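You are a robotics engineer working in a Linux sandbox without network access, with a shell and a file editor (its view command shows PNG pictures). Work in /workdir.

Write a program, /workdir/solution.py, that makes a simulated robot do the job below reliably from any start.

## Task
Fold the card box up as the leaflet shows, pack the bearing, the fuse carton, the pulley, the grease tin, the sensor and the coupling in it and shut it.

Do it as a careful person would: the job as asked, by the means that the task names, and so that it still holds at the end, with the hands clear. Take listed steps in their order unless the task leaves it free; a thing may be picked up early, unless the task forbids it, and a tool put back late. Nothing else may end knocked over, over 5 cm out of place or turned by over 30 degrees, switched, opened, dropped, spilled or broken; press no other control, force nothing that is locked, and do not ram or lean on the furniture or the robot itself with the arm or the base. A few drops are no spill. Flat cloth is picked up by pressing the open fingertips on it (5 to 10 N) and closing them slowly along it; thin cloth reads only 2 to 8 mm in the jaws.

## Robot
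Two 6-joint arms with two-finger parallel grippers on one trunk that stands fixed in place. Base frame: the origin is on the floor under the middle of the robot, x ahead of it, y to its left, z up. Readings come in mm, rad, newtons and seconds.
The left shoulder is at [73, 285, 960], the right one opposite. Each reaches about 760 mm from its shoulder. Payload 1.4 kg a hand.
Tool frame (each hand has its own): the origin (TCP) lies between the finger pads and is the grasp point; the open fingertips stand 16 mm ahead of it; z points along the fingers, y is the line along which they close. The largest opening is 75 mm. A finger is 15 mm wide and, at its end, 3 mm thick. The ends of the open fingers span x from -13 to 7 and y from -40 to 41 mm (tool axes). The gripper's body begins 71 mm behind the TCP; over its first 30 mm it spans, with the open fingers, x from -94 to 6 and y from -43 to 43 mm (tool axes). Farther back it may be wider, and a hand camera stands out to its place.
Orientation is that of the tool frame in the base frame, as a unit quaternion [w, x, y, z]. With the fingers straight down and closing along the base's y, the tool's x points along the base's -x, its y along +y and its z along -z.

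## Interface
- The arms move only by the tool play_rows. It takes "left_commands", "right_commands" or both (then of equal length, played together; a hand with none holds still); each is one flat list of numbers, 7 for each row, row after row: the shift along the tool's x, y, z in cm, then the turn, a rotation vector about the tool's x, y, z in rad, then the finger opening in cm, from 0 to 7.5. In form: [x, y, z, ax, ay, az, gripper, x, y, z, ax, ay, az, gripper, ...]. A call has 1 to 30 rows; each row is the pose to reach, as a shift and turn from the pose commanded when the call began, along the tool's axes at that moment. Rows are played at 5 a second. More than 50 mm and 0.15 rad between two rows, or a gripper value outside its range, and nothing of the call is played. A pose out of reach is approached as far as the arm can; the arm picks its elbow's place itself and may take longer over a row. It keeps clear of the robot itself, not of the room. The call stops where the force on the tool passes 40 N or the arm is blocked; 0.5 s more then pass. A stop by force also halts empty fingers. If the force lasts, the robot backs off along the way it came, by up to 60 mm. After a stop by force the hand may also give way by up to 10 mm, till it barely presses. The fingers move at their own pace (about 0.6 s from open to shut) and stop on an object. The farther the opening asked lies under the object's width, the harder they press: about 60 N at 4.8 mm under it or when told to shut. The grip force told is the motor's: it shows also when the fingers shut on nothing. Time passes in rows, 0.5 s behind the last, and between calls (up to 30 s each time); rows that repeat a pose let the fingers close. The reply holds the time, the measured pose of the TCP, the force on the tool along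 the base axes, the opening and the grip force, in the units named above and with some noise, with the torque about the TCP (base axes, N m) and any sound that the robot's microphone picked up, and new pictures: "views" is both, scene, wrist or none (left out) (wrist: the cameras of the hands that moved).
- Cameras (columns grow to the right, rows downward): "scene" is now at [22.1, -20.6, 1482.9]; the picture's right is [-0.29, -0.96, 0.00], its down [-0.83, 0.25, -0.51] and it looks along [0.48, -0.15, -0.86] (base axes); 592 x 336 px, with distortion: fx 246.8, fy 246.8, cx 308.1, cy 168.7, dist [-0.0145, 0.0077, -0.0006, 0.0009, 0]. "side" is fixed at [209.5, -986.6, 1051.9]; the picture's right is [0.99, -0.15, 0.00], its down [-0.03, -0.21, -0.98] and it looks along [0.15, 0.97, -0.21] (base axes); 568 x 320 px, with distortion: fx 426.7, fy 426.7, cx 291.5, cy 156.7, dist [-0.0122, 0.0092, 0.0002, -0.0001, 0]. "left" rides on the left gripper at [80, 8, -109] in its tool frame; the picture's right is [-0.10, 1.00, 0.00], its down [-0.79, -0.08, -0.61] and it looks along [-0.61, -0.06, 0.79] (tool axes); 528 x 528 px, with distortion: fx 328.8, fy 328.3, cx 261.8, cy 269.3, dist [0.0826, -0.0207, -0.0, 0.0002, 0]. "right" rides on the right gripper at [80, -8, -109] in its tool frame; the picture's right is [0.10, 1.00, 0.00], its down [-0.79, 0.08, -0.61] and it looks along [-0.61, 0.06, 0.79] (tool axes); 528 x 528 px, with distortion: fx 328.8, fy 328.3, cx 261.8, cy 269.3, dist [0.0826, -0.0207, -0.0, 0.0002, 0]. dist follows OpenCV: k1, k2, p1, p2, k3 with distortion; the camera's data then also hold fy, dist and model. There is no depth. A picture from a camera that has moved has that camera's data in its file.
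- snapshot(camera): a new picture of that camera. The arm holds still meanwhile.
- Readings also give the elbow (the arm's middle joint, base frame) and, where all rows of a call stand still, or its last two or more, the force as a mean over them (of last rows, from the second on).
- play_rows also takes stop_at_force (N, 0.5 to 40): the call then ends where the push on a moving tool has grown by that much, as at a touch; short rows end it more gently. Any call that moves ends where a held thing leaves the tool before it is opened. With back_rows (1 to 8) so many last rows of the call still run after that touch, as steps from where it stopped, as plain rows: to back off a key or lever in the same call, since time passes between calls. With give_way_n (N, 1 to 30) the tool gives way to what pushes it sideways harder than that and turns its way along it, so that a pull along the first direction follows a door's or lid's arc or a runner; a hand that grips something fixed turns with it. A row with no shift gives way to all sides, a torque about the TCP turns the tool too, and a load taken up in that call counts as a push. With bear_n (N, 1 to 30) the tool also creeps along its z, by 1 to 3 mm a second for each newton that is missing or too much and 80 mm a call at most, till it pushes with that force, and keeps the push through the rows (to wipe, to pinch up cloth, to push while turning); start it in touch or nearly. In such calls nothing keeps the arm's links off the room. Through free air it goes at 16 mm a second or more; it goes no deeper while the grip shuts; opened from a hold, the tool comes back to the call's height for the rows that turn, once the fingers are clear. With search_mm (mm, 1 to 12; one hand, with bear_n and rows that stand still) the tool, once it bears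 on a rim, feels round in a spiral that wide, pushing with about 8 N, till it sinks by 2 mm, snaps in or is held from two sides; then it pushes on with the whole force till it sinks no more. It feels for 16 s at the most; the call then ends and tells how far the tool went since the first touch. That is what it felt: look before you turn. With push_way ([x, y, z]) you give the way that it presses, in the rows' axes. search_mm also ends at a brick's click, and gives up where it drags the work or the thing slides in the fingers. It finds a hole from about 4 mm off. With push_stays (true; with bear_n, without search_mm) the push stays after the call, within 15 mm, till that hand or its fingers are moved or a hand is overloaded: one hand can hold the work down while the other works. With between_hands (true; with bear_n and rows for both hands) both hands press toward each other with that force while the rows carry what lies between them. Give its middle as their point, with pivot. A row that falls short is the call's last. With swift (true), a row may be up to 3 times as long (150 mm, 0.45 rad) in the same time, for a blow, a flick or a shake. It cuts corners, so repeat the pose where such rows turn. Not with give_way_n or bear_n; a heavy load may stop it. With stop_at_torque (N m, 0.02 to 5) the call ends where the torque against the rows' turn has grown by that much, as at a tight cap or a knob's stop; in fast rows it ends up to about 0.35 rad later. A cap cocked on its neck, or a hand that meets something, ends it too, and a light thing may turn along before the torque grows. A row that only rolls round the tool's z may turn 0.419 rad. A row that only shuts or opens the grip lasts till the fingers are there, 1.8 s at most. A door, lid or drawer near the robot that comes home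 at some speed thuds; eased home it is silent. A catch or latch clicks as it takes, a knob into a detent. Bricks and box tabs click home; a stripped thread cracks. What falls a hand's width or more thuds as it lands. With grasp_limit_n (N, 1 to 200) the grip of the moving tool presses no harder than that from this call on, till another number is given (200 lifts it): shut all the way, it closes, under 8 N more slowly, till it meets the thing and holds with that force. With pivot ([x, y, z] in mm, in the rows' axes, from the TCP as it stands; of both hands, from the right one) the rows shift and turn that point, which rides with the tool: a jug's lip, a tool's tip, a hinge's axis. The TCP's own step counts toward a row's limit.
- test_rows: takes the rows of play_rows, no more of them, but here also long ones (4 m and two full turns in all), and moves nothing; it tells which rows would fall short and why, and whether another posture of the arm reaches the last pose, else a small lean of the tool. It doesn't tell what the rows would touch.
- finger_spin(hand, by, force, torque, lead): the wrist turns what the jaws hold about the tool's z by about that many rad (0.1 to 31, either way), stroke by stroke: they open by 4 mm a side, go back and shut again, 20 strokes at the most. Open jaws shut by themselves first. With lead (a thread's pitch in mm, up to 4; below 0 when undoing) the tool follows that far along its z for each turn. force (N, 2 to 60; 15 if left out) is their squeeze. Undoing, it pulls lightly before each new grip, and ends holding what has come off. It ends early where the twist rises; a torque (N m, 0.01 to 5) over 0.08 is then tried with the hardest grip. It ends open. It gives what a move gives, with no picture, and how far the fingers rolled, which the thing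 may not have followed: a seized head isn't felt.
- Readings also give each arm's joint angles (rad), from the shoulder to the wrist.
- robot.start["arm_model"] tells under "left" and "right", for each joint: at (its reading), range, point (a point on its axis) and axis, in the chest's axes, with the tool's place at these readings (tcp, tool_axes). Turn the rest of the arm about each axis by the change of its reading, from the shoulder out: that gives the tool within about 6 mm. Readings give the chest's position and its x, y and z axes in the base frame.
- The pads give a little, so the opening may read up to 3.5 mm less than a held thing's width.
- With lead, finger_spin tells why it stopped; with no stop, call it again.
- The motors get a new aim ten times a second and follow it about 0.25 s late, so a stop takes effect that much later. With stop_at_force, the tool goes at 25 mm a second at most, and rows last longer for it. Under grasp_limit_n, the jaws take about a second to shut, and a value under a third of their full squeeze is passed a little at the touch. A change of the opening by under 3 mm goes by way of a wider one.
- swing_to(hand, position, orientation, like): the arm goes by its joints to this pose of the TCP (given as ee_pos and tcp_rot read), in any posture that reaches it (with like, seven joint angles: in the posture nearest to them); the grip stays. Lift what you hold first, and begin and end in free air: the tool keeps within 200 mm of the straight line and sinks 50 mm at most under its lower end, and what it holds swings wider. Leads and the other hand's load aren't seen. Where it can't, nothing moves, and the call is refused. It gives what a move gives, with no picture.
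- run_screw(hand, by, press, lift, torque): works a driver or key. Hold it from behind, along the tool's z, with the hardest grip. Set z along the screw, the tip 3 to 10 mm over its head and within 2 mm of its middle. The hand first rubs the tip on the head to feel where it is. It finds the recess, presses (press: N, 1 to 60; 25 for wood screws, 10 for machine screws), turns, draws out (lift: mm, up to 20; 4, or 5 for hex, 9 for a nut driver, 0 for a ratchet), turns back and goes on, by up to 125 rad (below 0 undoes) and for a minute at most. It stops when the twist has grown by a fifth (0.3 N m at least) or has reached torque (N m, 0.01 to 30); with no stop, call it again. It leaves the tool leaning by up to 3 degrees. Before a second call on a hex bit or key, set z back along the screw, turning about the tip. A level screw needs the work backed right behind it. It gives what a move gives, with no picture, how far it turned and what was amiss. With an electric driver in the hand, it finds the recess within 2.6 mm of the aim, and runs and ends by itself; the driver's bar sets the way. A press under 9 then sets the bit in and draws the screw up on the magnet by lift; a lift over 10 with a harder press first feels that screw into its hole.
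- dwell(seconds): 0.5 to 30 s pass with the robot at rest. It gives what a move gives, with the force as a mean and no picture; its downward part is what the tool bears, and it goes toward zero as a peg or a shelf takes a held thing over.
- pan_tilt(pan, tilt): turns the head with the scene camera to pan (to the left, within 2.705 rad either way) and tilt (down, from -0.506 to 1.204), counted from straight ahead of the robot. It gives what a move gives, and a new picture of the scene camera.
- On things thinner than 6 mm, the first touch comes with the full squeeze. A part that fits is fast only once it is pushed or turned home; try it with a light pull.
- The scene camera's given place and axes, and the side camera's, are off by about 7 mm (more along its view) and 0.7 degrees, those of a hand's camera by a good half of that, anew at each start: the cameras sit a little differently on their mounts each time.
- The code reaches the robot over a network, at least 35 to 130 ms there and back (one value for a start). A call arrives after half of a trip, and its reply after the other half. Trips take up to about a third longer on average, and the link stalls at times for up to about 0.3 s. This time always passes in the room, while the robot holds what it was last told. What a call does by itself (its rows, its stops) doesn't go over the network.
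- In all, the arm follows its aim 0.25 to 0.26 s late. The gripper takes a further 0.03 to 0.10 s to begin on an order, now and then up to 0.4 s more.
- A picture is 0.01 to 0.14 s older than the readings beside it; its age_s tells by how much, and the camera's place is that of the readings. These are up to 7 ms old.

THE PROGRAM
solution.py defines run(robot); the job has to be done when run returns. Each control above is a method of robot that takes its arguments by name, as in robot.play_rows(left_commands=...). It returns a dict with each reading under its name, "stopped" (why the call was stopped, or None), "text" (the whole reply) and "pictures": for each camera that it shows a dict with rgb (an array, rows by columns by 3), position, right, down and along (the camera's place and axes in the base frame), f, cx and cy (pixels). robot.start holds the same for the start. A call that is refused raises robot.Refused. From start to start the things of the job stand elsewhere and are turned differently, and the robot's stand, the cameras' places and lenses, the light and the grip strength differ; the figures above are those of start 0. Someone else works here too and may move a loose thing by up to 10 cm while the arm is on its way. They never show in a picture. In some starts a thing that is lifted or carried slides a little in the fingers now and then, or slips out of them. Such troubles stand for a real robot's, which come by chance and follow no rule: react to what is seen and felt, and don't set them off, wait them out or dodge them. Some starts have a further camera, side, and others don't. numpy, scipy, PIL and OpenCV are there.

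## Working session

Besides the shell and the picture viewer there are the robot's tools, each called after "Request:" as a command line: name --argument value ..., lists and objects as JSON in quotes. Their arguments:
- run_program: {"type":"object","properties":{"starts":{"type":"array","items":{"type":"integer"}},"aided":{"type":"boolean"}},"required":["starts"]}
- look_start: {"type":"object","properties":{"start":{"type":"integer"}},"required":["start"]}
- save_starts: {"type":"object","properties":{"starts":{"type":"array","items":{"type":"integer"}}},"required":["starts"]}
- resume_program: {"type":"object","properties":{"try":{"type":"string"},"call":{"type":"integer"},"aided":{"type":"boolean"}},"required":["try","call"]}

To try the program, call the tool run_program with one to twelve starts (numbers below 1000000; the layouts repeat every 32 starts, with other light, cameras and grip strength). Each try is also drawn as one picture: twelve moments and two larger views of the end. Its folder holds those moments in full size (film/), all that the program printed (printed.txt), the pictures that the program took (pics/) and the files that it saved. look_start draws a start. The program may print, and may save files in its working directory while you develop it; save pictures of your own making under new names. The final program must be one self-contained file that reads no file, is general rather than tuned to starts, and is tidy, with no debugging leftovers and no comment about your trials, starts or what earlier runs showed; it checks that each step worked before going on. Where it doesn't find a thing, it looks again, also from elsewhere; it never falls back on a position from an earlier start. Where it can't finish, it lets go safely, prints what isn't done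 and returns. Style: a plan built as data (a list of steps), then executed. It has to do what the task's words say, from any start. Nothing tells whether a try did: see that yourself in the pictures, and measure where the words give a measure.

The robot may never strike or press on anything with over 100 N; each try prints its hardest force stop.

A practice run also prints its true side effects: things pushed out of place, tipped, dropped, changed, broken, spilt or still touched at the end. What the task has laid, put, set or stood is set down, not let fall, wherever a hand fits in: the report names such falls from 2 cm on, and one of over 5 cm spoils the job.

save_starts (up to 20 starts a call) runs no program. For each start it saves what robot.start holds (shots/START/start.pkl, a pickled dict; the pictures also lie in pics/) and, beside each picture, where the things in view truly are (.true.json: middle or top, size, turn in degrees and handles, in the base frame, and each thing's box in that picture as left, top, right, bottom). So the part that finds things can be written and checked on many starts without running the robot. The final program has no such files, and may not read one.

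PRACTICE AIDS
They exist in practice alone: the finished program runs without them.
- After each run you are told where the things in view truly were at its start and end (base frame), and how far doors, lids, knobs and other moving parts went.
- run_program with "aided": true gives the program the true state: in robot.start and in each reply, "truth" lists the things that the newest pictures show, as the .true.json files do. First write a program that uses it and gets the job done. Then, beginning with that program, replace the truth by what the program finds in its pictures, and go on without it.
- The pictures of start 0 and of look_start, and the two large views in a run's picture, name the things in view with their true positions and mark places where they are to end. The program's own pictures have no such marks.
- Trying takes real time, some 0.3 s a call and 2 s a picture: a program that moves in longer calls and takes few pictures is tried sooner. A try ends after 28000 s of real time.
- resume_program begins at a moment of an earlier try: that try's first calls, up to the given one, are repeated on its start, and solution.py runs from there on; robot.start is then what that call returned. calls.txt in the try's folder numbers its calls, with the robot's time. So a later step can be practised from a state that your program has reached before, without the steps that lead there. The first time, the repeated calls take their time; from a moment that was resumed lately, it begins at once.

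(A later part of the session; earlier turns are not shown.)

```bash
cd /workdir; cat src/c_shape.py dev/c_see0.py
```

```text
# ---------------------------------------------------------------------------------------------
# The robot's shape, as spheres (x, y, z, radius)
# ---------------------------------------------------------------------------------------------
def _finger():
    """One finger, a flat fin; y counts outward from its pad."""
    balls = []
    for height, reach, thick in ((1.5, 3, 3), (7, 10, 4), (14, 17, 5), (22, 26, 6.5), (31, 36, 8.5),
                                 (42, 48, 12), (54, 70, 16), (67, 86, 22)):
        for x in np.linspace(6.5 - thick / 2, -reach, 2 + int(reach / max(thick, 9))):
            balls.append((x, thick / 2, TIP[2] - height, thick / 2))
    return np.array(balls)


FINGER = _finger()
PALM = np.array([(x, y, -81, 15) for x in (-82, -57, -32, -7) for y in (-31, -10, 10, 31)]
                + [(-44, 0, z, 31) for z in (-100, -125, -150, -175)] + [(-84, 0, -95, 18)]
                + [(x, 0, -109, 9) for x in (0, 20, 40, 60)] + [(84, 0, -113, 22)], float)
PLATE = (vec(-100, -460, 838), vec(172, 460, 895))   # the slab that the arms stand on


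def placed(balls, p, R):
    """Spheres moved by one pose, or by each of many."""
    centres = balls[..., :3] @ inv(R) + p[..., None, :]
    return np.concatenate([centres, np.broadcast_to(balls[..., 3:], (*centres.shape[:-1], 1))], -1)


def fingers(width):
    finger = FINGER + [0, width / 2, 0, 0]
    return np.vstack([finger, finger * [1, -1, 1, 1]])


def body(kin, q, width):
    """Spheres of a whole arm: the fingers first, then the rest of the hand, the wrist and the links."""
    p, R, points, axes = kin.chain(q)
    _, shoulder, elbow, knuckle, wrist, _ = np.moveaxis(points, -2, 0)
    out = kin.side * axes[..., 4, :]
    arm = [(wrist, 38), (wrist + 42 * out, 37), (wrist + 78 * out, 37), (knuckle, 46), (elbow, 62)]
    arm += [(knuckle + (elbow - knuckle) * t, 44) for t in (.15, .3, .45, .6, .8)]
    arm += [(elbow + (shoulder - elbow) * t, 46) for t in (.25, .5, .75, 1)]
    arm = np.stack([vec(*np.moveaxis(centre, -1, 0), radius) for centre, radius in arm], -2)
    return np.concatenate([placed(np.vstack([fingers(width), PALM]), p, R), arm], -2)


def thinned(balls):
    """One flat list of spheres, without those that nearly repeat another."""
    balls = balls.reshape(-1, 4)
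    cells = np.round(balls / vec(*[np.maximum(balls[:, 3] / 3, 6)] * 3, 3))
    return balls[np.unique(cells, axis=0, return_index=True)[1]]


def gap(balls, others):
    """Least distance of a set of spheres, or of each of many sets, from a list of others."""
    flat = balls.reshape(-1, 4)
    return ((cdist(flat[:, :3], others[:, :3]) - others[:, 3]).min(1) - flat[:, 3]).reshape(balls.shape[:-1]).min(-1)


def plate_gap(arm):
    """Least distance of an arm's spheres from the slab; its upper arm stands on it."""
    return (block_gaps(arm[..., :-4, :3], *PLATE) - arm[..., :-4, 3]).min(-1)


def _samples():
    rows = []
    def add(panel, a, b, kind, step=5.0):
        a, b = vec(*a), vec(*b); L = np.linalg.norm(b - a); n = max(1, int(L / step))
        for t in (np.arange(n) + .5) / n:
            rows.append((NAMES.index(panel), kind, *(a + (b - a) * t), *((b - a) / L)))
    for name, (parent, point, axis, outline) in PANELS.items():
        hinges = [(vec(*PANELS[n][1]), PANELS[n][2][:2], n) for n in FOLDS if n == name or PANELS[n][0] == name]
        for a, b in zip(outline, outline[1:] + outline[:1]):
            on = [n for c, ax, n in hinges if all(abs((p[0] - c[0]) * ax[1] - (p[1] - c[1]) * ax[0]) < .1 for p in (a, b))]
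            if not on:
                if name == 'inner' and a[1] == b[1]:
                    for sg in (1, -1):
                        add(name, *[(sg * x, y) for x, y in TABS][::sg], 0)
                    add(name, (-30, a[1]), (30, a[1]), 0)
                else:
                    add(name, a, b, 0)
            elif name in on and name not in ('top', 'inner', 'front'):
                add(name, a, b, 1, 7.0)
    for slot in (SLOT, mirrored(SLOT)):
        add('base', slot[0], slot[1], 0); add('base', slot[2], slot[3], 0)
    return np.array(rows)


SAMPLES = _samples()
TIP_SEEN = np.array([[6.5, -39.3, 16.0], [6.5, 39.3, 16.0]])


class Picture:
    def __init__(self, camera, data, joints=None, slack=None):
        self.camera, self.data, self.joints, self.slack = camera, data, joints, slack
        self.rgb = data['rgb'].astype(np.float32)
        self.R = Rotation.from_matrix(np.array([data['right'], data['down'], data['along']]).T).as_matrix()
        self.t = np.array(data['position'], float)
        self.K = np.array([[data['f'], 0, data['cx']], [0, data.get('fy', data['f']), data['cy']], [0, 0, 1]])
        self.dist = np.array(data.get('dist', np.zeros(5)), float)
        self.warm = gaussian_filter(self.rgb[..., 0] - self.rgb[..., 2], 0.7)
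        self.grey = gaussian_filter(self.rgb.mean(2), 0.7)

    def pixels(self, Y):
        z = np.maximum(Y[..., 2], 1e-3)
        x, y = Y[..., 0] / z, Y[..., 1] / z
        r2 = np.minimum(x * x + y * y, 3.0)
        k1, k2, p1, p2, k3 = self.dist
        d = 1 + r2 * (k1 + r2 * (k2 + r2 * k3))
        return np.stack([self.K[0, 0] * (x * d + 2 * p1 * x * y + p2 * (r2 + 2 * x * x)) + self.K[0, 2],
                         self.K[1, 1] * (y * d + p1 * (r2 + 2 * y * y) + 2 * p2 * x * y) + self.K[1, 2]], -1)

    def rays(self, uv):
        xy = cv2.undistortPoints(np.array(uv, float).reshape(1, -1, 2), self.K, self.dist).reshape(-1, 2)
        return np.c_[xy, np.ones(len(xy))]


def sample(image, uv, order=1, outside=0.0):
    return map_coordinates(image, [uv[..., 1], uv[..., 0]], order=order, cval=outside)


OFFSET = {'left': slice(0, 6), 'right': slice(12, 18)}
MOUNT = {'left': slice(6, 12), 'right': slice(18, 24), 'scene': slice(24, 30)}
BOX = slice(30, 36)
ANGLE = slice(36, 50)
SHAKE = slice(50, 56)
PLAY = vec(.005, .001, .001, .002, .002, .001)


class World:
    def __init__(self, kin):
        self.kin = kin
        self.x = np.zeros(56); self.x[32] = TABLE
        arm = [.025] * 3 + [.04] * 3 + [4.] * 3 + [.007] * 3
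        self.P = np.diag(np.array(arm * 2 + [7.] * 3 + [.012] * 3 + [20, 20, 1, 1e-3, 1e-3, .1] + [1e-3] * 14 + [1] * 6) ** 2)

    def box(self, x=None):
        b = (self.x if x is None else x)[BOX]
        return turn(vec(b[3], b[4], 0)) @ turn(EZ * b[5]), b[:3]

    def angles(self, x=None):
        return dict(zip(FOLDS, np.degrees((self.x if x is None else x)[ANGLE])))

    @property
    def pose(self):
        return vec(*self.x[[30, 31]], np.degrees(self.x[35]))

    def assume(self, **angles):
        for fold, angle in angles.items():
            self.x[ANGLE.start + FOLDS.index(fold)] = np.radians(angle)

    def camera(self, pic, x=None):
        x = self.x if x is None else x
        m, s = x[MOUNT[pic.camera]], x[SHAKE]
        R, t = pic.R @ turn(m[3:]), pic.t + pic.R @ m[:3]
        if pic.camera in HANDS:
            k = self.kin[pic.camera]
            (p0, R0), (p1, R1) = k.forward(pic.joints), k.forward(pic.joints + x[OFFSET[pic.camera]] - PLAY * pic.slack)
            R, t = R1 @ R0.T @ R, p1 + R1 @ R0.T @ (t - p0)
        return turn(s[3:]) @ R, t + s[:3]

    def twists(self, pic, x):
        R, t = self.camera(pic, x)
        out = np.zeros((6, len(x)))
        for part in (MOUNT[pic.camera], OFFSET.get(pic.camera), SHAKE):
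            for i in range(part.start, part.stop) if part else ():
                y = x.copy(); y[i] += 1e-5
                R2, t2 = self.camera(pic, y); D = R2 @ R.T
                out[:, i] = np.r_[t2 - t, D[2, 1], D[0, 2], D[1, 0]] / 1e-5
        return R, t, out

    def solve(self, x, J, r, sigma, soft):
        info = np.linalg.inv(self.P); d = np.zeros(len(x))
        for k in range(7):
            e = (r - J @ d) / sigma
            w = 1 / sigma ** 2 / (1 + (e / max(1.2, soft / (1 + k))) ** 2)
            H = info + J.T @ (J * w[:, None])
            d = np.linalg.solve(H, J.T @ (w * r) + info @ (self.x - x))
        return x + d, np.linalg.inv(H), r - J @ d

    def fit_tips(self, pic, uv, half):
        p, B = self.kin[pic.camera].forward(pic.joints)
        pts = (TIP_SEEN + [[0, 37.5 - half, 0], [0, half - 37.5, 0]]) @ B.T + p
        def model(x):
            m = x[MOUNT[pic.camera]]
            return pic.pixels((pts - pic.t - pic.R @ m[:3]) @ (pic.R @ turn(m[3:]))).ravel()
        x = self.x.copy()
        for _ in range(3):
            J = np.array([(model(x + e * 1e-5) - model(x)) / 1e-5 for e in np.eye(len(x))]).T
            x, P, e = self.solve(x, J, uv.ravel() - model(x), np.full(4, .8), 100)
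        self.x, self.P = x, P

    def fit_flat(self, pic, ranges=(8, 4, 3), mask=None):
        self.x[SHAKE] = 0; self.P[SHAKE, :] = 0; self.P[:, SHAKE] = 0
        self.P[SHAKE, SHAKE] = np.diag(np.array([.7] * 3 + [.003] * 3 if pic.camera in HANDS else [.1] * 3 + [1e-4] * 3) ** 2)
        x = self.x.copy(); S = SAMPLES
        keep = ~((S[:, 1] == 0) & (np.abs(S[:, 2]) > 90) & (np.abs(S[:, 2]) < 97) & (np.abs(S[:, 3]) < 128)); S = S[keep]
        if pic.camera == 'scene': S = S[(S[:, 1] == 0) & (S[:, 0] > 0)]
        dark = cv2.dilate(((pic.grey < .55 * np.percentile(pic.grey, 75)) & (pic.warm < .25 * pic.grey)).astype(np.uint8), np.ones((3, 3)))
        dark = cv2.dilate(cv2.morphologyEx(dark, cv2.MORPH_OPEN, np.ones((7, 7))), np.ones((3, 3))).astype(float)
        for rg in ranges:
            Rc, tc, T = self.twists(pic, x); Rb, tb = self.box(x)
            X = np.c_[S[:, 2:4], np.full(len(S), CARD)] @ Rb.T + tb
            along = np.c_[S[:, 4:6], np.zeros(len(S))] @ Rb.T; out = np.cross(along, Rb[:, 2])
            see = lambda X: pic.pixels((X - tc) @ Rc)
            uv = see(X); d = see(X + along) - uv; d /= np.linalg.norm(d, axis=1)[:, None] + 1e-9; n = np.c_[d[:, 1], -d[:, 0]]
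            n *= np.sign(((see(X + out) - uv) * n).sum(1))[:, None]
            s = np.arange(-rg - 6, rg + 6.01, .5); line = uv[:, None] + n[:, None] * s[None, :, None]
            bad = sample(dark, line, 0, 1) > 0
            w = sample(pic.warm, line); g = (np.roll(w, 2, 1) - np.roll(w, -2, 1)) / 10
            v = gaussian_filter1d(sample(pic.grey, line), 2, 1); g2 = ((np.roll(v, 10, 1) + np.roll(v, -10, 1)) / 2 - v) / 2
            g = np.where(S[:, 1:2] == 0, g, g2 * (rg <= 8))
            g[bad | np.roll(bad, 4, 1) | np.roll(bad, -4, 1)] = 0; g[:, :12] = 0; g[:, -12:] = 0
            k = np.clip(g.argmax(1), 1, len(s) - 2); i = np.arange(len(k))
            ok = (g[i, k] > 1) & (k > 12) & (k < len(s) - 13) & ~bad[:, len(s) // 2] & ((X - tc) @ Rc[:, 2] > 30)
            off = s[k] + .5 * np.clip(.5 * (g[i, k - 1] - g[i, k + 1]) / (g[i, k - 1] - 2 * g[i, k] + g[i, k + 1] - 1e-6), -1, 1)
            G = np.stack([((see(X + e * .1) - uv) * n).sum(1) * 10 for e in np.eye(3)], 1)
            J = -np.c_[G, np.cross(X - tc, G)] @ T
            J[:, BOX] = np.c_[G, np.cross(X - tb, G)]
            x, P, e = self.solve(x, J[ok], off[ok], np.where(S[ok, 1] == 0, 1., 1.6) * max(1, rg / 6), rg)
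        self.x, self.P = x, P
        return ok.sum(), np.median(np.abs(e))

    def ortho(self, pic, xs, ys, z=TABLE + CARD):
        R, t = self.camera(pic); gx, gy = np.meshgrid(xs, ys, indexing='ij')
        return pic.pixels((np.stack([gx, gy, gx * 0 + z], -1) - t) @ R)

    def find_blank(self, pic):
        xs, ys = np.arange(-100, 1000, 5.), np.arange(-600, 900, 5.)
        uv = self.ortho(pic, xs, ys)
        hue = np.log((pic.rgb[..., 0] + 8) / (pic.rgb[..., 2] + 8)); hue -= np.median(hue)
        seen = sample(np.clip((hue - .12) / .2, 0, 1) * (pic.grey > .3 * np.median(pic.grey)), uv).astype(np.float32)
        best = (-1e9,)
        for yaw in np.arange(-180, 180, 3.):
            T = np.zeros((150, 150), np.uint8)
            for *_, outline in PANELS.values():
                cv2.fillPoly(T, [np.round(((np.array(outline) @ rz(yaw)[:2, :2].T)[:, ::-1] / 5 + 75) * 16).astype(np.int32)], 1, shift=4)
            T = 2. * T - cv2.dilate(T, np.ones((11, 11)))
            _, score, _, at = cv2.minMaxLoc(cv2.matchTemplate(seen, T.astype(np.float32), cv2.TM_CCORR))
            best = max(best, (score / (T > 0).sum(), xs[at[1] + 75], ys[at[0] + 75], np.radians(yaw)))
        self.x[[30, 31, 35]] = best[1:]
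        return best[0]


def find_tips(world, pics):
    pic = pics[0]; v = np.max([p.rgb.max(2) / np.percentile(p.rgb.max(2), 80) for p in pics], 0)
    p, B = world.kin[pic.camera].forward(pic.joints); out = []
    for u0, v0 in np.round(pic.pixels((TIP_SEEN @ B.T + p - pic.t) @ pic.R)).astype(int):
        w = gaussian_filter(v[v0 - 45:v0 + 70, u0 - 60:u0 + 60], .6)
        level = (np.percentile(w[-10:], 15) + np.median(w[:30])) / 2
        n, lab = cv2.connectedComponents((w < level).astype(np.uint8))
        ys, xs = np.nonzero(lab == np.bincount(lab[-1][lab[-1] > 0]).argmax())
        top = ys.min(); u = xs[ys <= top + 2].mean()
        column = w[max(top - 4, 0):top + 5, int(round(u))]
        y = max(top - 4, 0) - .5 + np.clip((column - column[-1]) / (column[0] - column[-1] + 1e-6), 0, 1).sum()
        out.append((u0 - 60 + u, v0 - 45 + y))
    return np.array(out)
```

```bash
cd /workdir; cat src/d_move.py src/e_cell.py
```

```text
# ---------------------------------------------------------------------------------------------
# Moving the arms
# ---------------------------------------------------------------------------------------------
FRICTION = vec(.004, .013, .008, .009, .009, .009)   # how far each joint trails its command (rad)
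STIFFNESS = vec(80, 80, 80, 10, 10, 10) * 1000       # N mm / rad
LAG = 138.                                           # mm between command and tool at which the arm counts as blocked
Way = namedtuple('Way', 'p R grip force folds pace', defaults=(np.zeros(3), {}, 25.))
Way.__doc__ = """A waypoint in the box frame: fingertips, tool axes, opening, force to exert, folds by then, mm a row."""


def pick(way, i):
    """Some of the candidates that a waypoint holds side by side."""
    one = lambda a, rank: a[i] if a.ndim > rank else a
    return way._replace(p=one(way.p, 1), R=one(way.R, 2), force=one(way.force, 1))


class Arm:
    """What one arm was told and where it got to. Poses are those of the fingertips, as they truly lie."""

    def __init__(self, hand, world, reading):
        self.hand, self.world, self.kin = hand, world, world.kin[hand]
        self.read(reading)
        self.told = self.q.copy()       # the commanded joint angles
        self.goal = self.q.copy()       # the joint angles that the command is meant to bring about
        self.lead = np.zeros(6)         # the part of the command that overcomes friction
        self.push = np.zeros(6)         # the part that overcomes a load
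        self.grip = self.width

    def read(self, reading):
        get = lambda name: reading[f'{self.hand}_{name}']
        q = np.array(get('joint angles'), float)[self.kin.JOINTS]
        J = self.kin.levers(q, np.zeros(3))
        self.q = q + J @ np.linalg.solve(J.T @ J + 1e4 * np.eye(3), get('ee_pos') - self.kin.forward(q)[0])
        self.width, self.force = float(get('grip_width')), np.array(get('wrist_force'), float)

    @property
    def slack(self):
        return np.tanh((self.told - self.q) / .004)

    def true(self, q, slack=0.0):
        p, R = self.kin.forward(q + self.world.x[OFFSET[self.hand]] - PLAY * slack)
        return p + R @ TIP, R

    @property
    def pose(self):
        return self.true(self.q, self.slack)

    @property
    def aimed(self):
        return self.true(self.goal, self.lead / FRICTION)

    def joints(self, p, R):
        """Motor angles that put the fingertips at a pose, and their margin to the joints' ends."""
        q, margin = self.kin.inverse(p - R @ TIP, R)
        motor = q - self.world.x[OFFSET[self.hand]]
        return motor, np.minimum(margin + .05, self.kin.margin(motor))

    def bend(self, q, force):
        """How far the joints give when the fingertips exert a force."""
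        return apply(self.kin.levers(q), force) / STIFFNESS

    def lag(self, q, push):
        """How far the command lies from the tool under a push."""
        return np.linalg.norm(self.kin.forward(q + push)[0] - self.kin.forward(q)[0], axis=-1) + 1e-6

    def body(self, q=None, grip=None):
        return body(self.kin, (self.goal if q is None else q) + self.world.x[OFFSET[self.hand]], self.grip if grip is None else grip)

    def command(self, goal, push):
        """The joint command for the next goal, each joint led by its friction."""
        self.lead = np.clip(self.lead + 12 * (goal + PLAY * self.lead / FRICTION - self.goal), -FRICTION, FRICTION)
        self.goal, self.push = goal + PLAY * self.lead / FRICTION, push
        return np.clip(self.goal + self.lead + push, self.kin.limits[:, 0] + .01, self.kin.limits[:, 1] - .01)

    def rows_needed(self, a, b, shift, angle):
        (p0, R0), (p1, R1) = self.kin.forward(a), self.kin.forward(b)
        return int(max(1, np.ceil(np.linalg.norm(p1 - p0) / shift), np.ceil(np.linalg.norm(rotvec(R0.T @ R1)) / angle)))

    def rows(self, commands):
        """Rows for play_rows from joint commands, each with the opening as its seventh number."""
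        p0, R0 = self.kin.forward(self.told)
        out = []
        for command in commands:
            p, R = self.kin.forward(command[:6])
            out += [*(R0.T @ (p - p0) / 10), *rotvec(R0.T @ R), np.clip(command[6] / 10, 0, 7.5)]
        self.told, self.grip = commands[-1][:6], commands[-1][6]
        return [float(v) for v in out]

    def relax(self):
        """Take the measured pose for the commanded one."""
        self.told, self.goal, self.lead, self.push = self.q.copy(), self.q.copy(), np.zeros(6), np.zeros(6)


class Cell:
    """The robot at its table: calls, motions, and what is clear of what."""

    def __init__(self, robot):
        self.robot, self.reply = robot, robot.start
        self.world = World({hand: Kinematics(robot.start, hand) for hand in HANDS})
        self.arms = {hand: Arm(hand, self.world, robot.start) for hand in HANDS}
        self.obstacles = np.array([[0, 0, -1e4, 1.]])   # spheres over the tray and the leaflet
        self.heard = ''

    def call(self, name, **arguments):
        self.reply = getattr(self.robot, name)(**arguments)
        if 'time_s' in self.reply:
            for arm in self.arms.values():
                arm.read(self.reply)
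        self.heard += ' '.join(line for line in self.reply['text'].splitlines() if line.startswith('heard'))
        return self.reply

    def wait(self, seconds):
        for left in np.arange(seconds, 0, -30):
            self.call('dwell', seconds=float(np.clip(left, .5, 30)))

    def to_base(self, p, R):
        Rb, tb = self.world.box()
        return p @ Rb.T + tb, Rb @ R

    def to_box(self, p, R):
        Rb, tb = self.world.box()
        return (p - tb) @ Rb, Rb.T @ R

    def at(self, hand):
        return self.to_box(*self.arms[hand].pose)

    def here(self, hand):
        """The waypoint that a hand was last sent to."""
        return Way(*self.to_box(*self.arms[hand].aimed), self.arms[hand].grip)

    def play(self, tracks, swift=False, **options):
        """Play, for each hand, a list of (joint goal, joint push, opening); all lists equally long."""
        arms = [self.arms[hand] for hand in tracks]
        todo = [np.array([np.r_[arm.command(goal, push), grip] for arm, (goal, push, grip) in zip(arms, row)]) for row in zip(*tracks.values())]
        limits = (125, .39) if swift else (42, .13)
        if swift:
            options['swift'] = True
        for _ in range(40):
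            rows = [np.array([np.r_[arm.told, arm.grip] for arm in arms])]
            for row in todo:
                n = max(arm.rows_needed(a[:6], b[:6], *limits) for arm, a, b in zip(arms, rows[-1], row))
                rows += list(np.linspace(rows[-1], row, n + 1)[1:])
            now, todo = np.array(rows[1:31]), rows[31:]
            reply = self.call('play_rows', **options, **{f'{arm.hand}_commands': arm.rows(now[:, i]) for i, arm in enumerate(arms)})
            if reply['stopped'] and 'held thing left' in reply['stopped']:
                todo = rows[int(re.search(r'row (\d+)', reply['text'])[1]):]
                self.stopped(arms)
                for arm in self.arms.values():
                    arm.told = arm.q.copy()
            elif reply['stopped'] or 'out of reach' in reply['text']:
                for arm in self.arms.values() if reply['stopped'] else arms:
                    arm.relax()
                raise Trouble(reply['stopped'] or 'a pose was out of reach')
            if not todo:
                break

    def move(self, ways, **options):
        """Lead the fingertips in straight lines through waypoints, given for each hand."""
        tracks = {hand: [] for hand in ways}
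        last = {hand: (*self.arms[hand].aimed, self.arms[hand].push, self.arms[hand].grip) for hand in ways}
        for row in zip(*ways.values()):
            new, n = {}, 1
            for hand, way in zip(ways, row):
                arm, (p0, R0, push0, grip0) = self.arms[hand], last[hand]
                p, R = self.to_base(way.p, way.R)
                push = arm.bend(arm.joints(p, R)[0], self.world.box()[0] @ way.force)
                new[hand] = p, R, push, way.grip
                n = max(n, np.linalg.norm(p - p0) / way.pace, np.linalg.norm(rotvec(R0.T @ R)) / .11,
                        np.abs(push - push0).max() / .07, abs(way.grip - grip0) / 25)
            for t, hand in product(np.linspace(0, 1, int(np.ceil(n)) + 1)[1:], ways):
                (p0, R0, push0, grip0), (p, R, push, grip) = last[hand], new[hand]
                q, margin = self.arms[hand].joints(p0 + t * (p - p0), R0 @ turn(t * rotvec(R0.T @ R)))
                if margin < 0:
                    raise Trouble(f'the {hand} hand cannot reach')
                tracks[hand].append((q, push0 + t * (push - push0), grip0 + t * (grip - grip0)))
            last = new
        self.play(tracks, **options)

    def room(self, balls):
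        """Clearance of an arm's spheres from the table, the robot's slab, the tray and the leaflet."""
        upper = balls[..., 2 * len(FINGER):-4, :]
        return np.min([(upper[..., 2] - upper[..., 3]).min(-1) - TABLE, gap(balls, self.obstacles), plate_gap(balls)], 0)

    def card_room(self, balls, folds={}, touching=()):
        """Clearance of an arm's spheres from the card; the fingers may touch the panels named."""
        Rb, tb = self.world.box()
        return card_gap(placed(balls[..., :-4, :], -tb @ Rb, Rb.T), {**self.world.angles(), **folds}, touching, 2 * len(FINGER))

    def solve(self, hand, ways):
        """Joint goals and pushes for each waypoint of many candidates, and the strain on the arm (inf: no go)."""
        arm, Rb = self.arms[hand], self.world.box()[0]
        p, R, force = (np.array([part + 0 * like for part in parts]) for parts, like in zip(
            zip(*[(way.p, way.R, way.force) for way in ways]), (ways[0].R[..., 0], ways[0].R, ways[0].R[..., 0])))
        q, margin = arm.joints(*self.to_base(p, R))
        push = arm.bend(q, force @ Rb.T)
        margin = np.minimum(margin, arm.kin.inverse(*arm.kin.forward(q + push))[1] + .04).min(0)
        lag = arm.lag(q, push).max(0)
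        return q, push, np.where((margin > .06) & (lag < LAG), np.maximum(.06 / np.abs(margin), lag / 90), np.inf)

    def clear(self, hand, ways, q, push, touching, margin=3.):
        """Which of many candidates keep clear of the room and the card at every waypoint."""
        alive = np.arange(q.shape[1])
        for i in np.argsort(np.arange(len(ways)) % 4, kind='stable'):
            balls = self.arms[hand].body(q[i, alive], ways[i].grip)
            alive = alive[(self.room(balls) > 8) & (ways[i].folds is None or self.card_room(balls, ways[i].folds, touching) > margin)]
            if len(alive) and ways[i].force.any():
                alive = alive[plate_gap(body(self.arms[hand].kin, q[i, alive] + push[i, alive], 0)) > 10]
            if not len(alive):
                break
        return np.isin(np.arange(q.shape[1]), alive)

    def route(self, hand, target, grip, load):
        """Joint angles that lead an arm through free air to the target ones."""
        arm, other = self.arms[hand], self.arms[OTHER[hand]].body()

        def clearance(q):
            balls = arm.body(q, max(grip, arm.width))
            if load is not None:
                balls = np.concatenate([placed(load, arm.true(q)[0] - 8 * EZ, np.eye(3)), balls], -2)
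            low = (balls[..., :-4, 2] - balls[..., :-4, 3]).min(-1) - TABLE
            return np.min([self.room(balls), self.card_room(balls), gap(balls, other) - 5, low], 0)

        def lifted(q, height, back):
            p, R = arm.true(q)
            p = vec(*p[:2], max(p[2], TABLE + height)) + back * unit((arm.kin.foot - p) * [1, 1, 0] + 300 * arm.kin.side * EY)
            for tilt in range(0, 60, 10):
                q, margin = arm.joints(p, turn(np.radians(tilt) * unit(np.cross(p - arm.kin.foot, EZ))) @ R)
                if margin > .05:
                    break
            return np.clip(q, arm.kin.limits[:, 0] + .05, arm.kin.limits[:, 1] - .05)

        ends = min(clearance(arm.goal), 14) - 2, min(clearance(target), 14) - 2
        detours = [[]] + [[lifted(q, height, back) for q in (arm.goal, target)][part]
                          for back in (0, 80) for height in (90, 160, 260) for part in (slice(1, 2), slice(0, 1), slice(0, 2))]
        detours += [[lifted(arm.goal, height, 0), self.parked(hand), lifted(target, height, 0)] for height in (120, 260)]
        for detour in detours:
            stops, track = [arm.goal, *detour, target], []
            for a, b in zip(stops, stops[1:]):
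                track += list(np.linspace(a, b, max(arm.rows_needed(a, b, 18, .1), int(np.abs(b - a).max() / .1)) + 1)[1:])
            ramp = 2 * np.arange(len(track))
            if (clearance(np.array(track)) > np.minimum(12, np.minimum(ends[0] + ramp, ends[1] + ramp[::-1]))).all():
                return track
        raise Trouble(f'no free way for the {hand} hand')

    def travel(self, hand, target, grip, load=None):
        """Go through free air, quickly but with a soft start and stop."""
        arm = self.arms[hand]
        track = np.array([arm.goal, *self.route(hand, target, grip, load)])
        t = np.linspace(0, 1, int(np.ceil(len(track) / (2.4 if load is None else 1.4))) + 2)[1:]
        places = (t - .12 * np.sin(2 * np.pi * t)) * (len(track) - 1)
        goals = np.array([np.interp(places, np.arange(len(track)), joint) for joint in track.T]).T
        self.play({hand: [(q, np.zeros(6), grip) for q in goals]}, swift=True)
        if arm.lag(arm.q, arm.goal - arm.q) > 5:
            self.drifted(arm)
            self.wait(1)
            self.drifted(arm)

    def joints(self, hand, way):
        return self.arms[hand].joints(*self.to_base(way.p, way.R))[0]

    def reach(self, hand, way):
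        self.travel(hand, self.joints(hand, way), way.grip)

    def parked(self, hand):
        side = self.arms[hand].kin.side
        return self.arms[hand].joints(vec(250, 440 * side, 990), rz(35 * side) @ DOWN)[0]

    def park(self, *hands):
        for hand in hands:
            if np.abs(self.arms[hand].goal - self.parked(hand)).max() > .05:
                self.travel(hand, self.parked(hand), self.arms[hand].grip)
```

```bash
cd /workdir; sed -n 1,330p src/g_fold.py
```

```text
# ---------------------------------------------------------------------------------------------
# Folding. Every fold is one hand's stroke while the other hand holds the base down. A stroke is
# laid out for many tool orientations side by side, and the best one that the arms can make is taken.
# ---------------------------------------------------------------------------------------------
FLEX = .55          # mm that the fingertips give for each newton, unseen by the motors
MOMENT = 1.2        # N mm that it takes to fold a crease, for each mm of its length
CREASE_LENGTH = {'side': 146, 'ear': 43, 'front': 186, 'top': 179, 'inner': 179, 'back': 184, 'lid': 176, 'wing': 132, 'tuck': 165}
NO_FORCE = np.zeros(3)
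FINGER_ENDS = fingers(0)[fingers(0)[:, 2] > 12] - [*TIP, 0]


def moment(fold):
    return MOMENT * CREASE_LENGTH[fold.split('_')[0]]


def rest(peak):
    """The angle to which a crease springs back once it has been folded this far."""
    return max(0, .55 * (peak - 11))


def leaning(toward, lean, camera):
    """Tool axes with the wrist leaning that many degrees toward a level direction."""
    return aim(-(unit(toward) * col(sin(lean)) + EZ * col(cos(lean))), camera)


def finger_balls(p, R, grip):
    return placed(fingers(grip) - [*TIP, 0], p, R)


def extent(R, direction):
    """How far the shut fingertips reach from their middle in a direction."""
    return (apply(inv(R), direction) @ FINGER_ENDS[:, :3].T + FINGER_ENDS[:, 3]).max(-1)


def overlap(balls, panel, angles):
    """How far spheres that lie over a panel reach past its outer face."""
    R, t = panel_poses(angles)[panel]
    local, radius, (low, high) = (balls[..., :3] - t) @ R, balls[..., 3:], BOUNDS[NAMES.index(panel)]
    over = ((local[..., :2] > low[:2] - radius / 2) & (local[..., :2] < high[:2] + radius / 2)).all(-1)
    return np.where(over, local[..., 2] + radius[..., 0], -50).max(-1)


def pinching(hold):
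    """Whether a hold pinches a wall, rather than pressing on the base."""
    return bool((abs(hold.p[..., 2] - 30) < 15).all())


class Edge:
    """Waypoints for an open gripper that straddles a panel's free edge, with its outer pad on that edge."""

    def __init__(self, fold, angles, radius, places, stiffness):
        self.fold, self.crease, self.radius = fold, Crease(fold, angles), radius
        self.place, self.flip, self.tilt = grid(places, (1, -1), (0, -10, 10, -20, 20, -30, 30, -38, 38))
        self.cost = np.square(self.tilt / stiffness) + abs(self.place - places[0]) / 100

    def axes(self, lean):
        return leaning(self.crease.out, lean, col(self.flip) * self.crease.along) @ ry(self.tilt)

    def pad(self, tip, lean, opening, force, folds, pace=9.):
        """The waypoint that puts the outer pad's tip at a point."""
        return Way(tip + opening / 2 * self.crease.way(180 - lean), self.axes(lean), opening, force, folds, pace)

    def way(self, angle, beyond, height, force, pace=8.):
        tip = self.crease.at(angle, self.radius, self.place) + beyond * self.crease.out
        tip[:, 2] = np.maximum(tip[:, 2] + height - CARD / 2, 0) + 5 * abs(sin(self.tilt))
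        return self.pad(tip, 8, 48., force, {self.fold: angle}, pace)

    def lift(self, start, end, squeeze, sink):
        """The stroke from one angle to another; the pad's tip goes more and more beneath the edge."""
        return [self.way(angle, 0, -max(sink, np.clip(angle / 3 - 8, 0, 13)), np.interp(angle, (0, 9, 40, 80), (.3, 2, 2, 0)) * EZ
                         - np.interp(angle, (29, 60), (squeeze, 1.25 * moment(self.fold) / self.radius)) * self.crease.out, 8 + angle / 8)
                for angle in start + (end - start) * np.linspace(0, 1, 4 + int(min(end, 50) / 6)) ** 1.5]


class Folder:
    def __init__(self, cell):
        self.cell, self.world = cell, cell.world
        self.holder, self.holding = None, None      # the hand that holds the base, and its waypoint
        self.hand, self.choice = None, None         # the hand that works, and which candidate it follows

    def presses(self, weight, hand):
        """Ways for a hand's shut fingers to press the base down, and what each costs."""
        arm = self.cell.arms[hand]
        Rb, tb = self.world.box()
        outward = (tb - arm.kin.foot) @ Rb
        x, y, tilt, lean, roll = grid((-54, -36, -18, 0, 18, 36, 54), (-44, -22, 0, 22, 44), (-10, 0, 12, 24, 34),
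                                      (-26, -14, 0, 14, 26), (-90, -45, 0, 45, 90))
        R = about(EZ, np.arctan2(outward[1], outward[0])) @ ry(-tilt) @ rx(lean) @ rz(roll) @ DOWN
        p, cost = vec(x, y, CARD + extent(R, -EZ)), np.hypot(x, y) / 250 + abs(tilt - 6) / 50 + abs(lean) / 50 + abs(roll) / 400
        if hand == self.holder and not pinching(self.holding):
            p[0], R[0], cost[0] = self.holding.p, self.holding.R, -.3
        return *self.bearable(hand, cost, Way(p, R, 0., -weight * EZ), .88), ['base']

    def bearable(self, hand, cost, press, most):
        """Presses with their force cut to a share of what the arm can exert there, and the cost of that."""
        arm, q = self.cell.arms[hand], self.cell.joints(hand, press)
        share = np.minimum(1, most * LAG / arm.lag(q, arm.bend(q, press.force @ self.world.box()[0].T)))
        return cost + 2 * (1 - share), press._replace(force=press.force * col(share))

    def pinches(self, walls, hand=None):
        """Ways to pinch one of the walls from above, and what each costs."""
        angles = self.world.angles()
        wall, place, flip, tilt = grid(range(len(walls)), (0, -25, 25, -45, 45), (1, -1), (0, -15, 15, -28, 28, -40, 40, -50, 50))
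        middle, along, up = (np.array(part)[wall.astype(int)] for part in zip(*[
            (crease.at(angles[name], 30, 0) + 3.4 * EY * (name == 'front'), crease.along, crease.way(angles[name]))
            for name in walls for crease in [Crease(name, angles)]]))
        pinch = Way(middle + col(place) * along, aim(-up, col(flip) * along) @ ry(tilt), 0., -5 * EZ + 0 * up)
        return np.square(tilt / 30) + abs(place) / 150 + wall / 5, pinch, [*walls, *carried_by('front'), 'ear_fl', 'ear_fr']

    def corners(self, hand):
        """Ways to press on an end of the front wall's top, with the wrist leaning out of the lid's way."""
        side, lean, swing, roll = grid((1, -1), (30, 38, 46), (0, 20, 40), range(0, 360, 30))
        out = vec(side * cos(swing), -sin(swing), 0)
        R = leaning(out, lean, rz(roll) @ EY)
        ends = placed(FINGER_ENDS, 0 * out, R)
        lowest = ends[..., 2] - ends[..., 3]
        weight = np.exp(lowest.min(-1, keepdims=True) - lowest)
        touch = (col(weight) * ends[..., :3]).sum(1) / col(weight.sum(1))
        p = vec(side * 77 - touch[:, 0], -73.5 - touch[:, 1], 52.2 - lowest.min(-1))
        cost = swing / 60 + abs(lean - 36) / 40 + abs(sin(roll)) / 2
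        return *self.bearable(hand, cost, Way(p, R, 0., vec(-1.5 * side, 2.5, -15)), .76), ['front', 'top', 'inner', 'ear_fl', 'ear_fr']

    def holds(self, hand, kind, ways):
        """The holds of a kind that a hand can keep during a stroke, best first."""
        cell, (cost, hold, touching) = self.cell, kind(hand)
        q, push, strain = cell.solve(hand, [hold, self.braced(hold, max(ways, key=lambda way: np.hypot(*way.force[:2])))])
        good = np.flatnonzero(np.isfinite(strain) & self.steady(hold, ways))
        good = good[np.argsort(cost[good])]
        balls = cell.arms[hand].body(q[0, good], 30 * pinching(hold))
        keep = (cell.room(balls) > 8) & (plate_gap(body(cell.arms[hand].kin, q[0, good] + push[1, good], 0)) > 10)
        for way in ways[::-3]:
            keep[keep] = cell.card_room(balls[keep], way.folds, touching) > (9 if hold.p[..., 2].min() < 45 else 2)
        good = good[keep]
        return cost[good], pick(hold, good), balls[keep], q[0, good] + push[1, good]

    @staticmethod
    def steady(hold, ways):
        """Whether the base stays flat on the table under the held and the working force."""
        weight = -hold.force[..., 2:]
        centres = [(weight * hold.p[..., :2] - way.force[2] * way.p[:2] + way.force[:2] * way.p[2]) / (weight - way.force[2]) for way in ways]
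        return (np.abs(centres) < (82, 68)).all((0, -1)) | (hold.p[..., 2] > 20)

    @staticmethod
    def braced(hold, way):
        """The hold, leaning against the working hand's push."""
        return hold._replace(force=hold.force - .65 * way.force * [1, 1, 0])

    def workable(self, hand, cost, ways, touching):
        """The best few candidates of a stroke that this hand can make."""
        q, push, strain = self.cell.solve(hand, ways)
        cost = cost + strain + .3 * (hand == self.holder)
        order, found = np.argsort(cost)[:np.isfinite(cost).sum()], []
        while len(order) and len(found) < 30:
            some, order = order[:60], order[60:]
            found += list(some[self.cell.clear(hand, ways, q[:, some], push[:, some], touching)])
        return [(cost[i], hand, i, q[:, i], push[:, i]) for i in found]

    def choose(self, cost, ways, touching, kind, what, held):
        """The best hand and candidate for a stroke, with a hold of the given kind, if any, for the other hand."""
        arms, holds, best = self.cell.arms, {}, (np.inf,)
        options = sorted((option for hand in HANDS for option in self.workable(hand, cost, ways, touching)), key=lambda o: o[0])
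        if options and not kind:
            return *options[0][1:3], None
        for price, hand, i, q, push in options:
            other, these = OTHER[hand], [pick(way, i) for way in ways[:held]]
            if price - .3 > best[0]:
                break
            if other not in holds:
                holds[other] = self.holds(other, kind, these)
            prices, hold, balls, told = holds[other]
            swept = thinned(np.array([arms[hand].body(a, way.grip) for a, way in zip(q, these)]))
            commanded = thinned(np.array([body(arms[hand].kin, a, way.grip) for a, way in zip(q + push, these)]))
            left = np.flatnonzero(self.steady(hold, these))
            while len(left) and price + prices[left[0]] < best[0]:
                some, left = left[:50], left[50:]
                some = some[gap(balls[some, -40:], swept) > 12]
                room = gap(balls[some], swept)
                some, room = some[room > 12], room[room > 12]
                total = price + prices[some] + np.maximum(30 - room, 0) / 30
                total[gap(body(arms[other].kin, told[some], 0), commanded) < 9] = np.inf
                if len(some) and total.min() < best[0]:
                    best = total.min(), hand, i, pick(hold, some[total.argmin()])
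        return best[1:]

    def hold(self, hand, way):
        """Press the base down with one hand's shut fingers."""
        cell = self.cell
        if hand == self.holder and np.allclose(way.p, self.holding.p) and np.allclose(way.R, self.holding.R):
            if way.force[2] != self.holding.force[2]:
                cell.move({hand: [way]})
        else:
            self.let_go()
            above = way._replace(p=way.p + (-55 * way.R[:, 2] if pinching(way) else 25 * EZ), grip=(30. + way.grip / 2) * pinching(way), force=NO_FORCE)
            if gap(cell.arms[OTHER[hand]].body(), cell.arms[hand].body(cell.joints(hand, way), 0)) < 50:
                cell.park(OTHER[hand])
            cell.reach(hand, above)
            if pinching(way):
                cell.move({hand: [above._replace(p=way.p, pace=12), *[way._replace(force=NO_FORCE)] * 3, way]})
            else:
                cell.move({hand: [above._replace(p=way.p + 5 * EZ, pace=10), above._replace(p=way.p, pace=3), way._replace(force=-2 * EZ), way]})
        self.holder, self.holding = hand, way

    def let_go(self):
        if self.holder:
            hand, way, self.holder = self.holder, self.holding._replace(force=NO_FORCE), None
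            free, out = way._replace(grip=24. * pinching(way), pace=13), -55 * way.R[:, 2] if pinching(way) else 30 * EZ
            self.cell.move({hand: [way, free, free._replace(p=way.p + out / 8, force=EZ), free._replace(p=way.p + out)]})

    def begin(self, cost, ways, touching, kind, what=None, held=None):
        """Choose among the candidates, take the hold, and bring the working hand to the first waypoint."""
        if kind and not callable(kind):
            kind = partial(self.presses, kind)
        chosen = self.choose(cost, ways, touching, kind, what, held)
        if not chosen:
            if what:
                raise Trouble(f'no way to {what} from here')
            return False
        self.hand, self.choice, hold = chosen
        if hold:
            self.hold(OTHER[self.hand], hold)
        else:
            self.let_go()
            self.cell.park(OTHER[self.hand])
        self.shift = np.zeros(3)
        self.cell.reach(self.hand, pick(ways[0], self.choice))
        return True

    def work(self, *ways):
        plan = {self.hand: [pick(way._replace(p=way.p + self.shift), self.choice) for way in ways]}
        if self.holder:
            plan[self.holder] = [self.braced(self.holding, way) for way in plan[self.hand]]
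        self.cell.move(plan)

    def error(self, way):
        """How far the working fingertips are from a waypoint."""
        return self.cell.at(self.hand)[0] - pick(way, self.choice).p - self.shift

    def pry(self, fold, radius, places, squeeze, end, touching):
        """Lift a panel that lies flat: a finger's pad presses on its free edge and takes it up by friction.

        A small lift comes first, which leaves a gap under the edge for a surer hold."""
        edge = Edge(fold, self.world.angles(), radius, places, 16)
        out, small = edge.crease.out, np.degrees(13 / radius)
        above = edge.way(0, 10, 30, NO_FORCE, 15)
        down = [edge.way(0, 8, 7, NO_FORCE, 12), edge.way(0, 8, 0, NO_FORCE, 2.3), edge.way(0, 8, 0, -2 * EZ), edge.way(0, 8, 0, -5 * EZ)]
        engage = [edge.way(0, 0, 0, -weight * EZ - push * out, 4) for weight, push in ((5, 2), (5, squeeze), (5, squeeze), (2, squeeze))]
        leave = [edge.way(end * .75, 0, -2, -3 * out, 15), edge.way(rest(end), 2, 0, NO_FORCE, 15), edge.way(rest(end), 9, 6, NO_FORCE, 15),
                 edge.way(rest(end), 9, 30, NO_FORCE, 15)]
        self.begin(edge.cost, [above, *down, *engage, *edge.lift(0, end, squeeze, 0), *leave], touching, 20, f'lift the {fold}')
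        primed = False
        for attempt in range(8):
            self.work(*down)
            self.feel_table(down[-1])
            lift = edge.lift(0, end if primed else small, squeeze, 0)
            self.work(*engage, *lift)
            self.note('pry', lift[-1])
            if self.error(lift[-1]) @ out < -22:
                self.work(*(edge.way(end, beyond, 12, NO_FORCE, 20) for beyond in (-25, 25)), above)
                primed = False
            elif primed:
                return self.work(*leave)
            else:
                self.cell.call('dwell', seconds=3 + attempt)
                self.work(edge.way(small * .6, 0, 0, -3 * out), edge.way(0, 0, 2, NO_FORCE), down[0])
                primed = True
        raise Trouble(f'the edge of the {fold} keeps slipping')

    def feel_table(self, way):
        """Lower the stroke till the fingertips bear on the table, and take the height found for its level."""
        for _ in range(4):
            self.note('table', way)
            error = self.error(way)[2]
            if error > -2.2:
                break
            self.shift[2] += error - 1
            self.work(way, way)
        self.shift[2] += error + 1

    def reached(self, fold, force):
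        """The angle to which the working fingers, as they stand and bend, have pushed a panel."""
        (p, R), angles = self.cell.at(self.hand), self.world.angles()
        angle = (Crease(fold, angles).angle(p) + 90) % 360 - 90
        for _ in range(8):
            angle += overlap(finger_balls(p - FLEX * force, R, self.cell.arms[self.hand].grip), fold, {**angles, fold: angle})
        return angle

    def push(self, fold, end, radius, places, touching, rounds=3, wait=0):
        """Push a panel round its crease from behind with the shut fingertips."""
        angles = self.world.angles()
        crease, start = Crease(fold, angles), angles[fold]
        level = abs(crease.axis[2]) < .5
        behind = unit((crease.out if level else -crease.way(.5 * (start + end) + 90)) * [1, 1, 0])
        first = max(start - 14, 6) if level else start - 14
        leans, swings = ((25, 35, 45), (-55, -30, 0, 30, 55)) if level else ((4, 14, 28), range(-135, 181, 45))
        place, lean, swing, roll = grid(places, leans, swings, range(0, 360, 45))
        R = leaning(rz(swing) @ behind, lean, rz(roll) @ behind)

        def way(angle, share, pace=9.):
            ahead = crease.way(angle + 90)
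            p = crease.at(angle, radius, place) - ahead * col(CARD / 2 + extent(R, ahead))
            if not level or angle > 70:
                p -= ahead * col(np.maximum(0, overlap(finger_balls(p, R, 0), fold, {**angles, fold: angle})))
            p[:, 2] = np.maximum(p[:, 2], 4 + extent(R, -EZ))
            return Way(p, R, 0., ahead * share * moment(fold) / radius, {fold: max(angle, start)}, pace)

        arc = [way(a, np.clip((a - start + 5) / 20, 0, 1), 12) for a in np.linspace(first, end - 7, 2 + int((end - first) / 16))]
        entry = arc[0]._replace(p=arc[0].p + (crease.out * 28 if level else -crease.way(first + 90) * 6), force=NO_FORCE, pace=15)
        settled = max(rest(end), start)
        leave = [way(a, share, 20)._replace(folds={fold: max(a, settled)})
                 for a, share in zip(np.linspace(end, settled - 14, 5)[1:], (.6, .3, 0, 0))]
        leave.append(leave[-1]._replace(p=leave[-1].p + 40 * EZ + 10 * behind))
        shank = (crease.at(end, radius, place) - way(end, 1).p) @ crease.way(end + 90) - extent(R, crease.way(end + 90))
        cost = abs(place - places[0]) / 100 + .3 * (roll % 180 != 90) + shank / 8 \
            + (abs(lean - 35) / 40 + abs(swing) / 80 if level else abs(lean - 8) / 40)
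        self.begin(cost, [entry._replace(p=entry.p + 40 * EZ), entry, *arc, way(end, 1), *leave], touching,
                   20 if level else 12, f'fold the {fold}')
        self.work(entry, *arc)
        aimed = end - 7
        for _ in range(rounds):
            short = end - self.reached(fold, arc[-1].force)
            self.note(f'short {short:.1f}', way(aimed, 1))
            if short < 1.5:
                break
            aimed += min(short, 12)
            self.work(way(aimed, 1))
        self.cell.wait(wait)
        self.note(f'reached {self.reached(fold, arc[-1].force):.1f}', way(aimed, 1))
        self.work(*leave)
```

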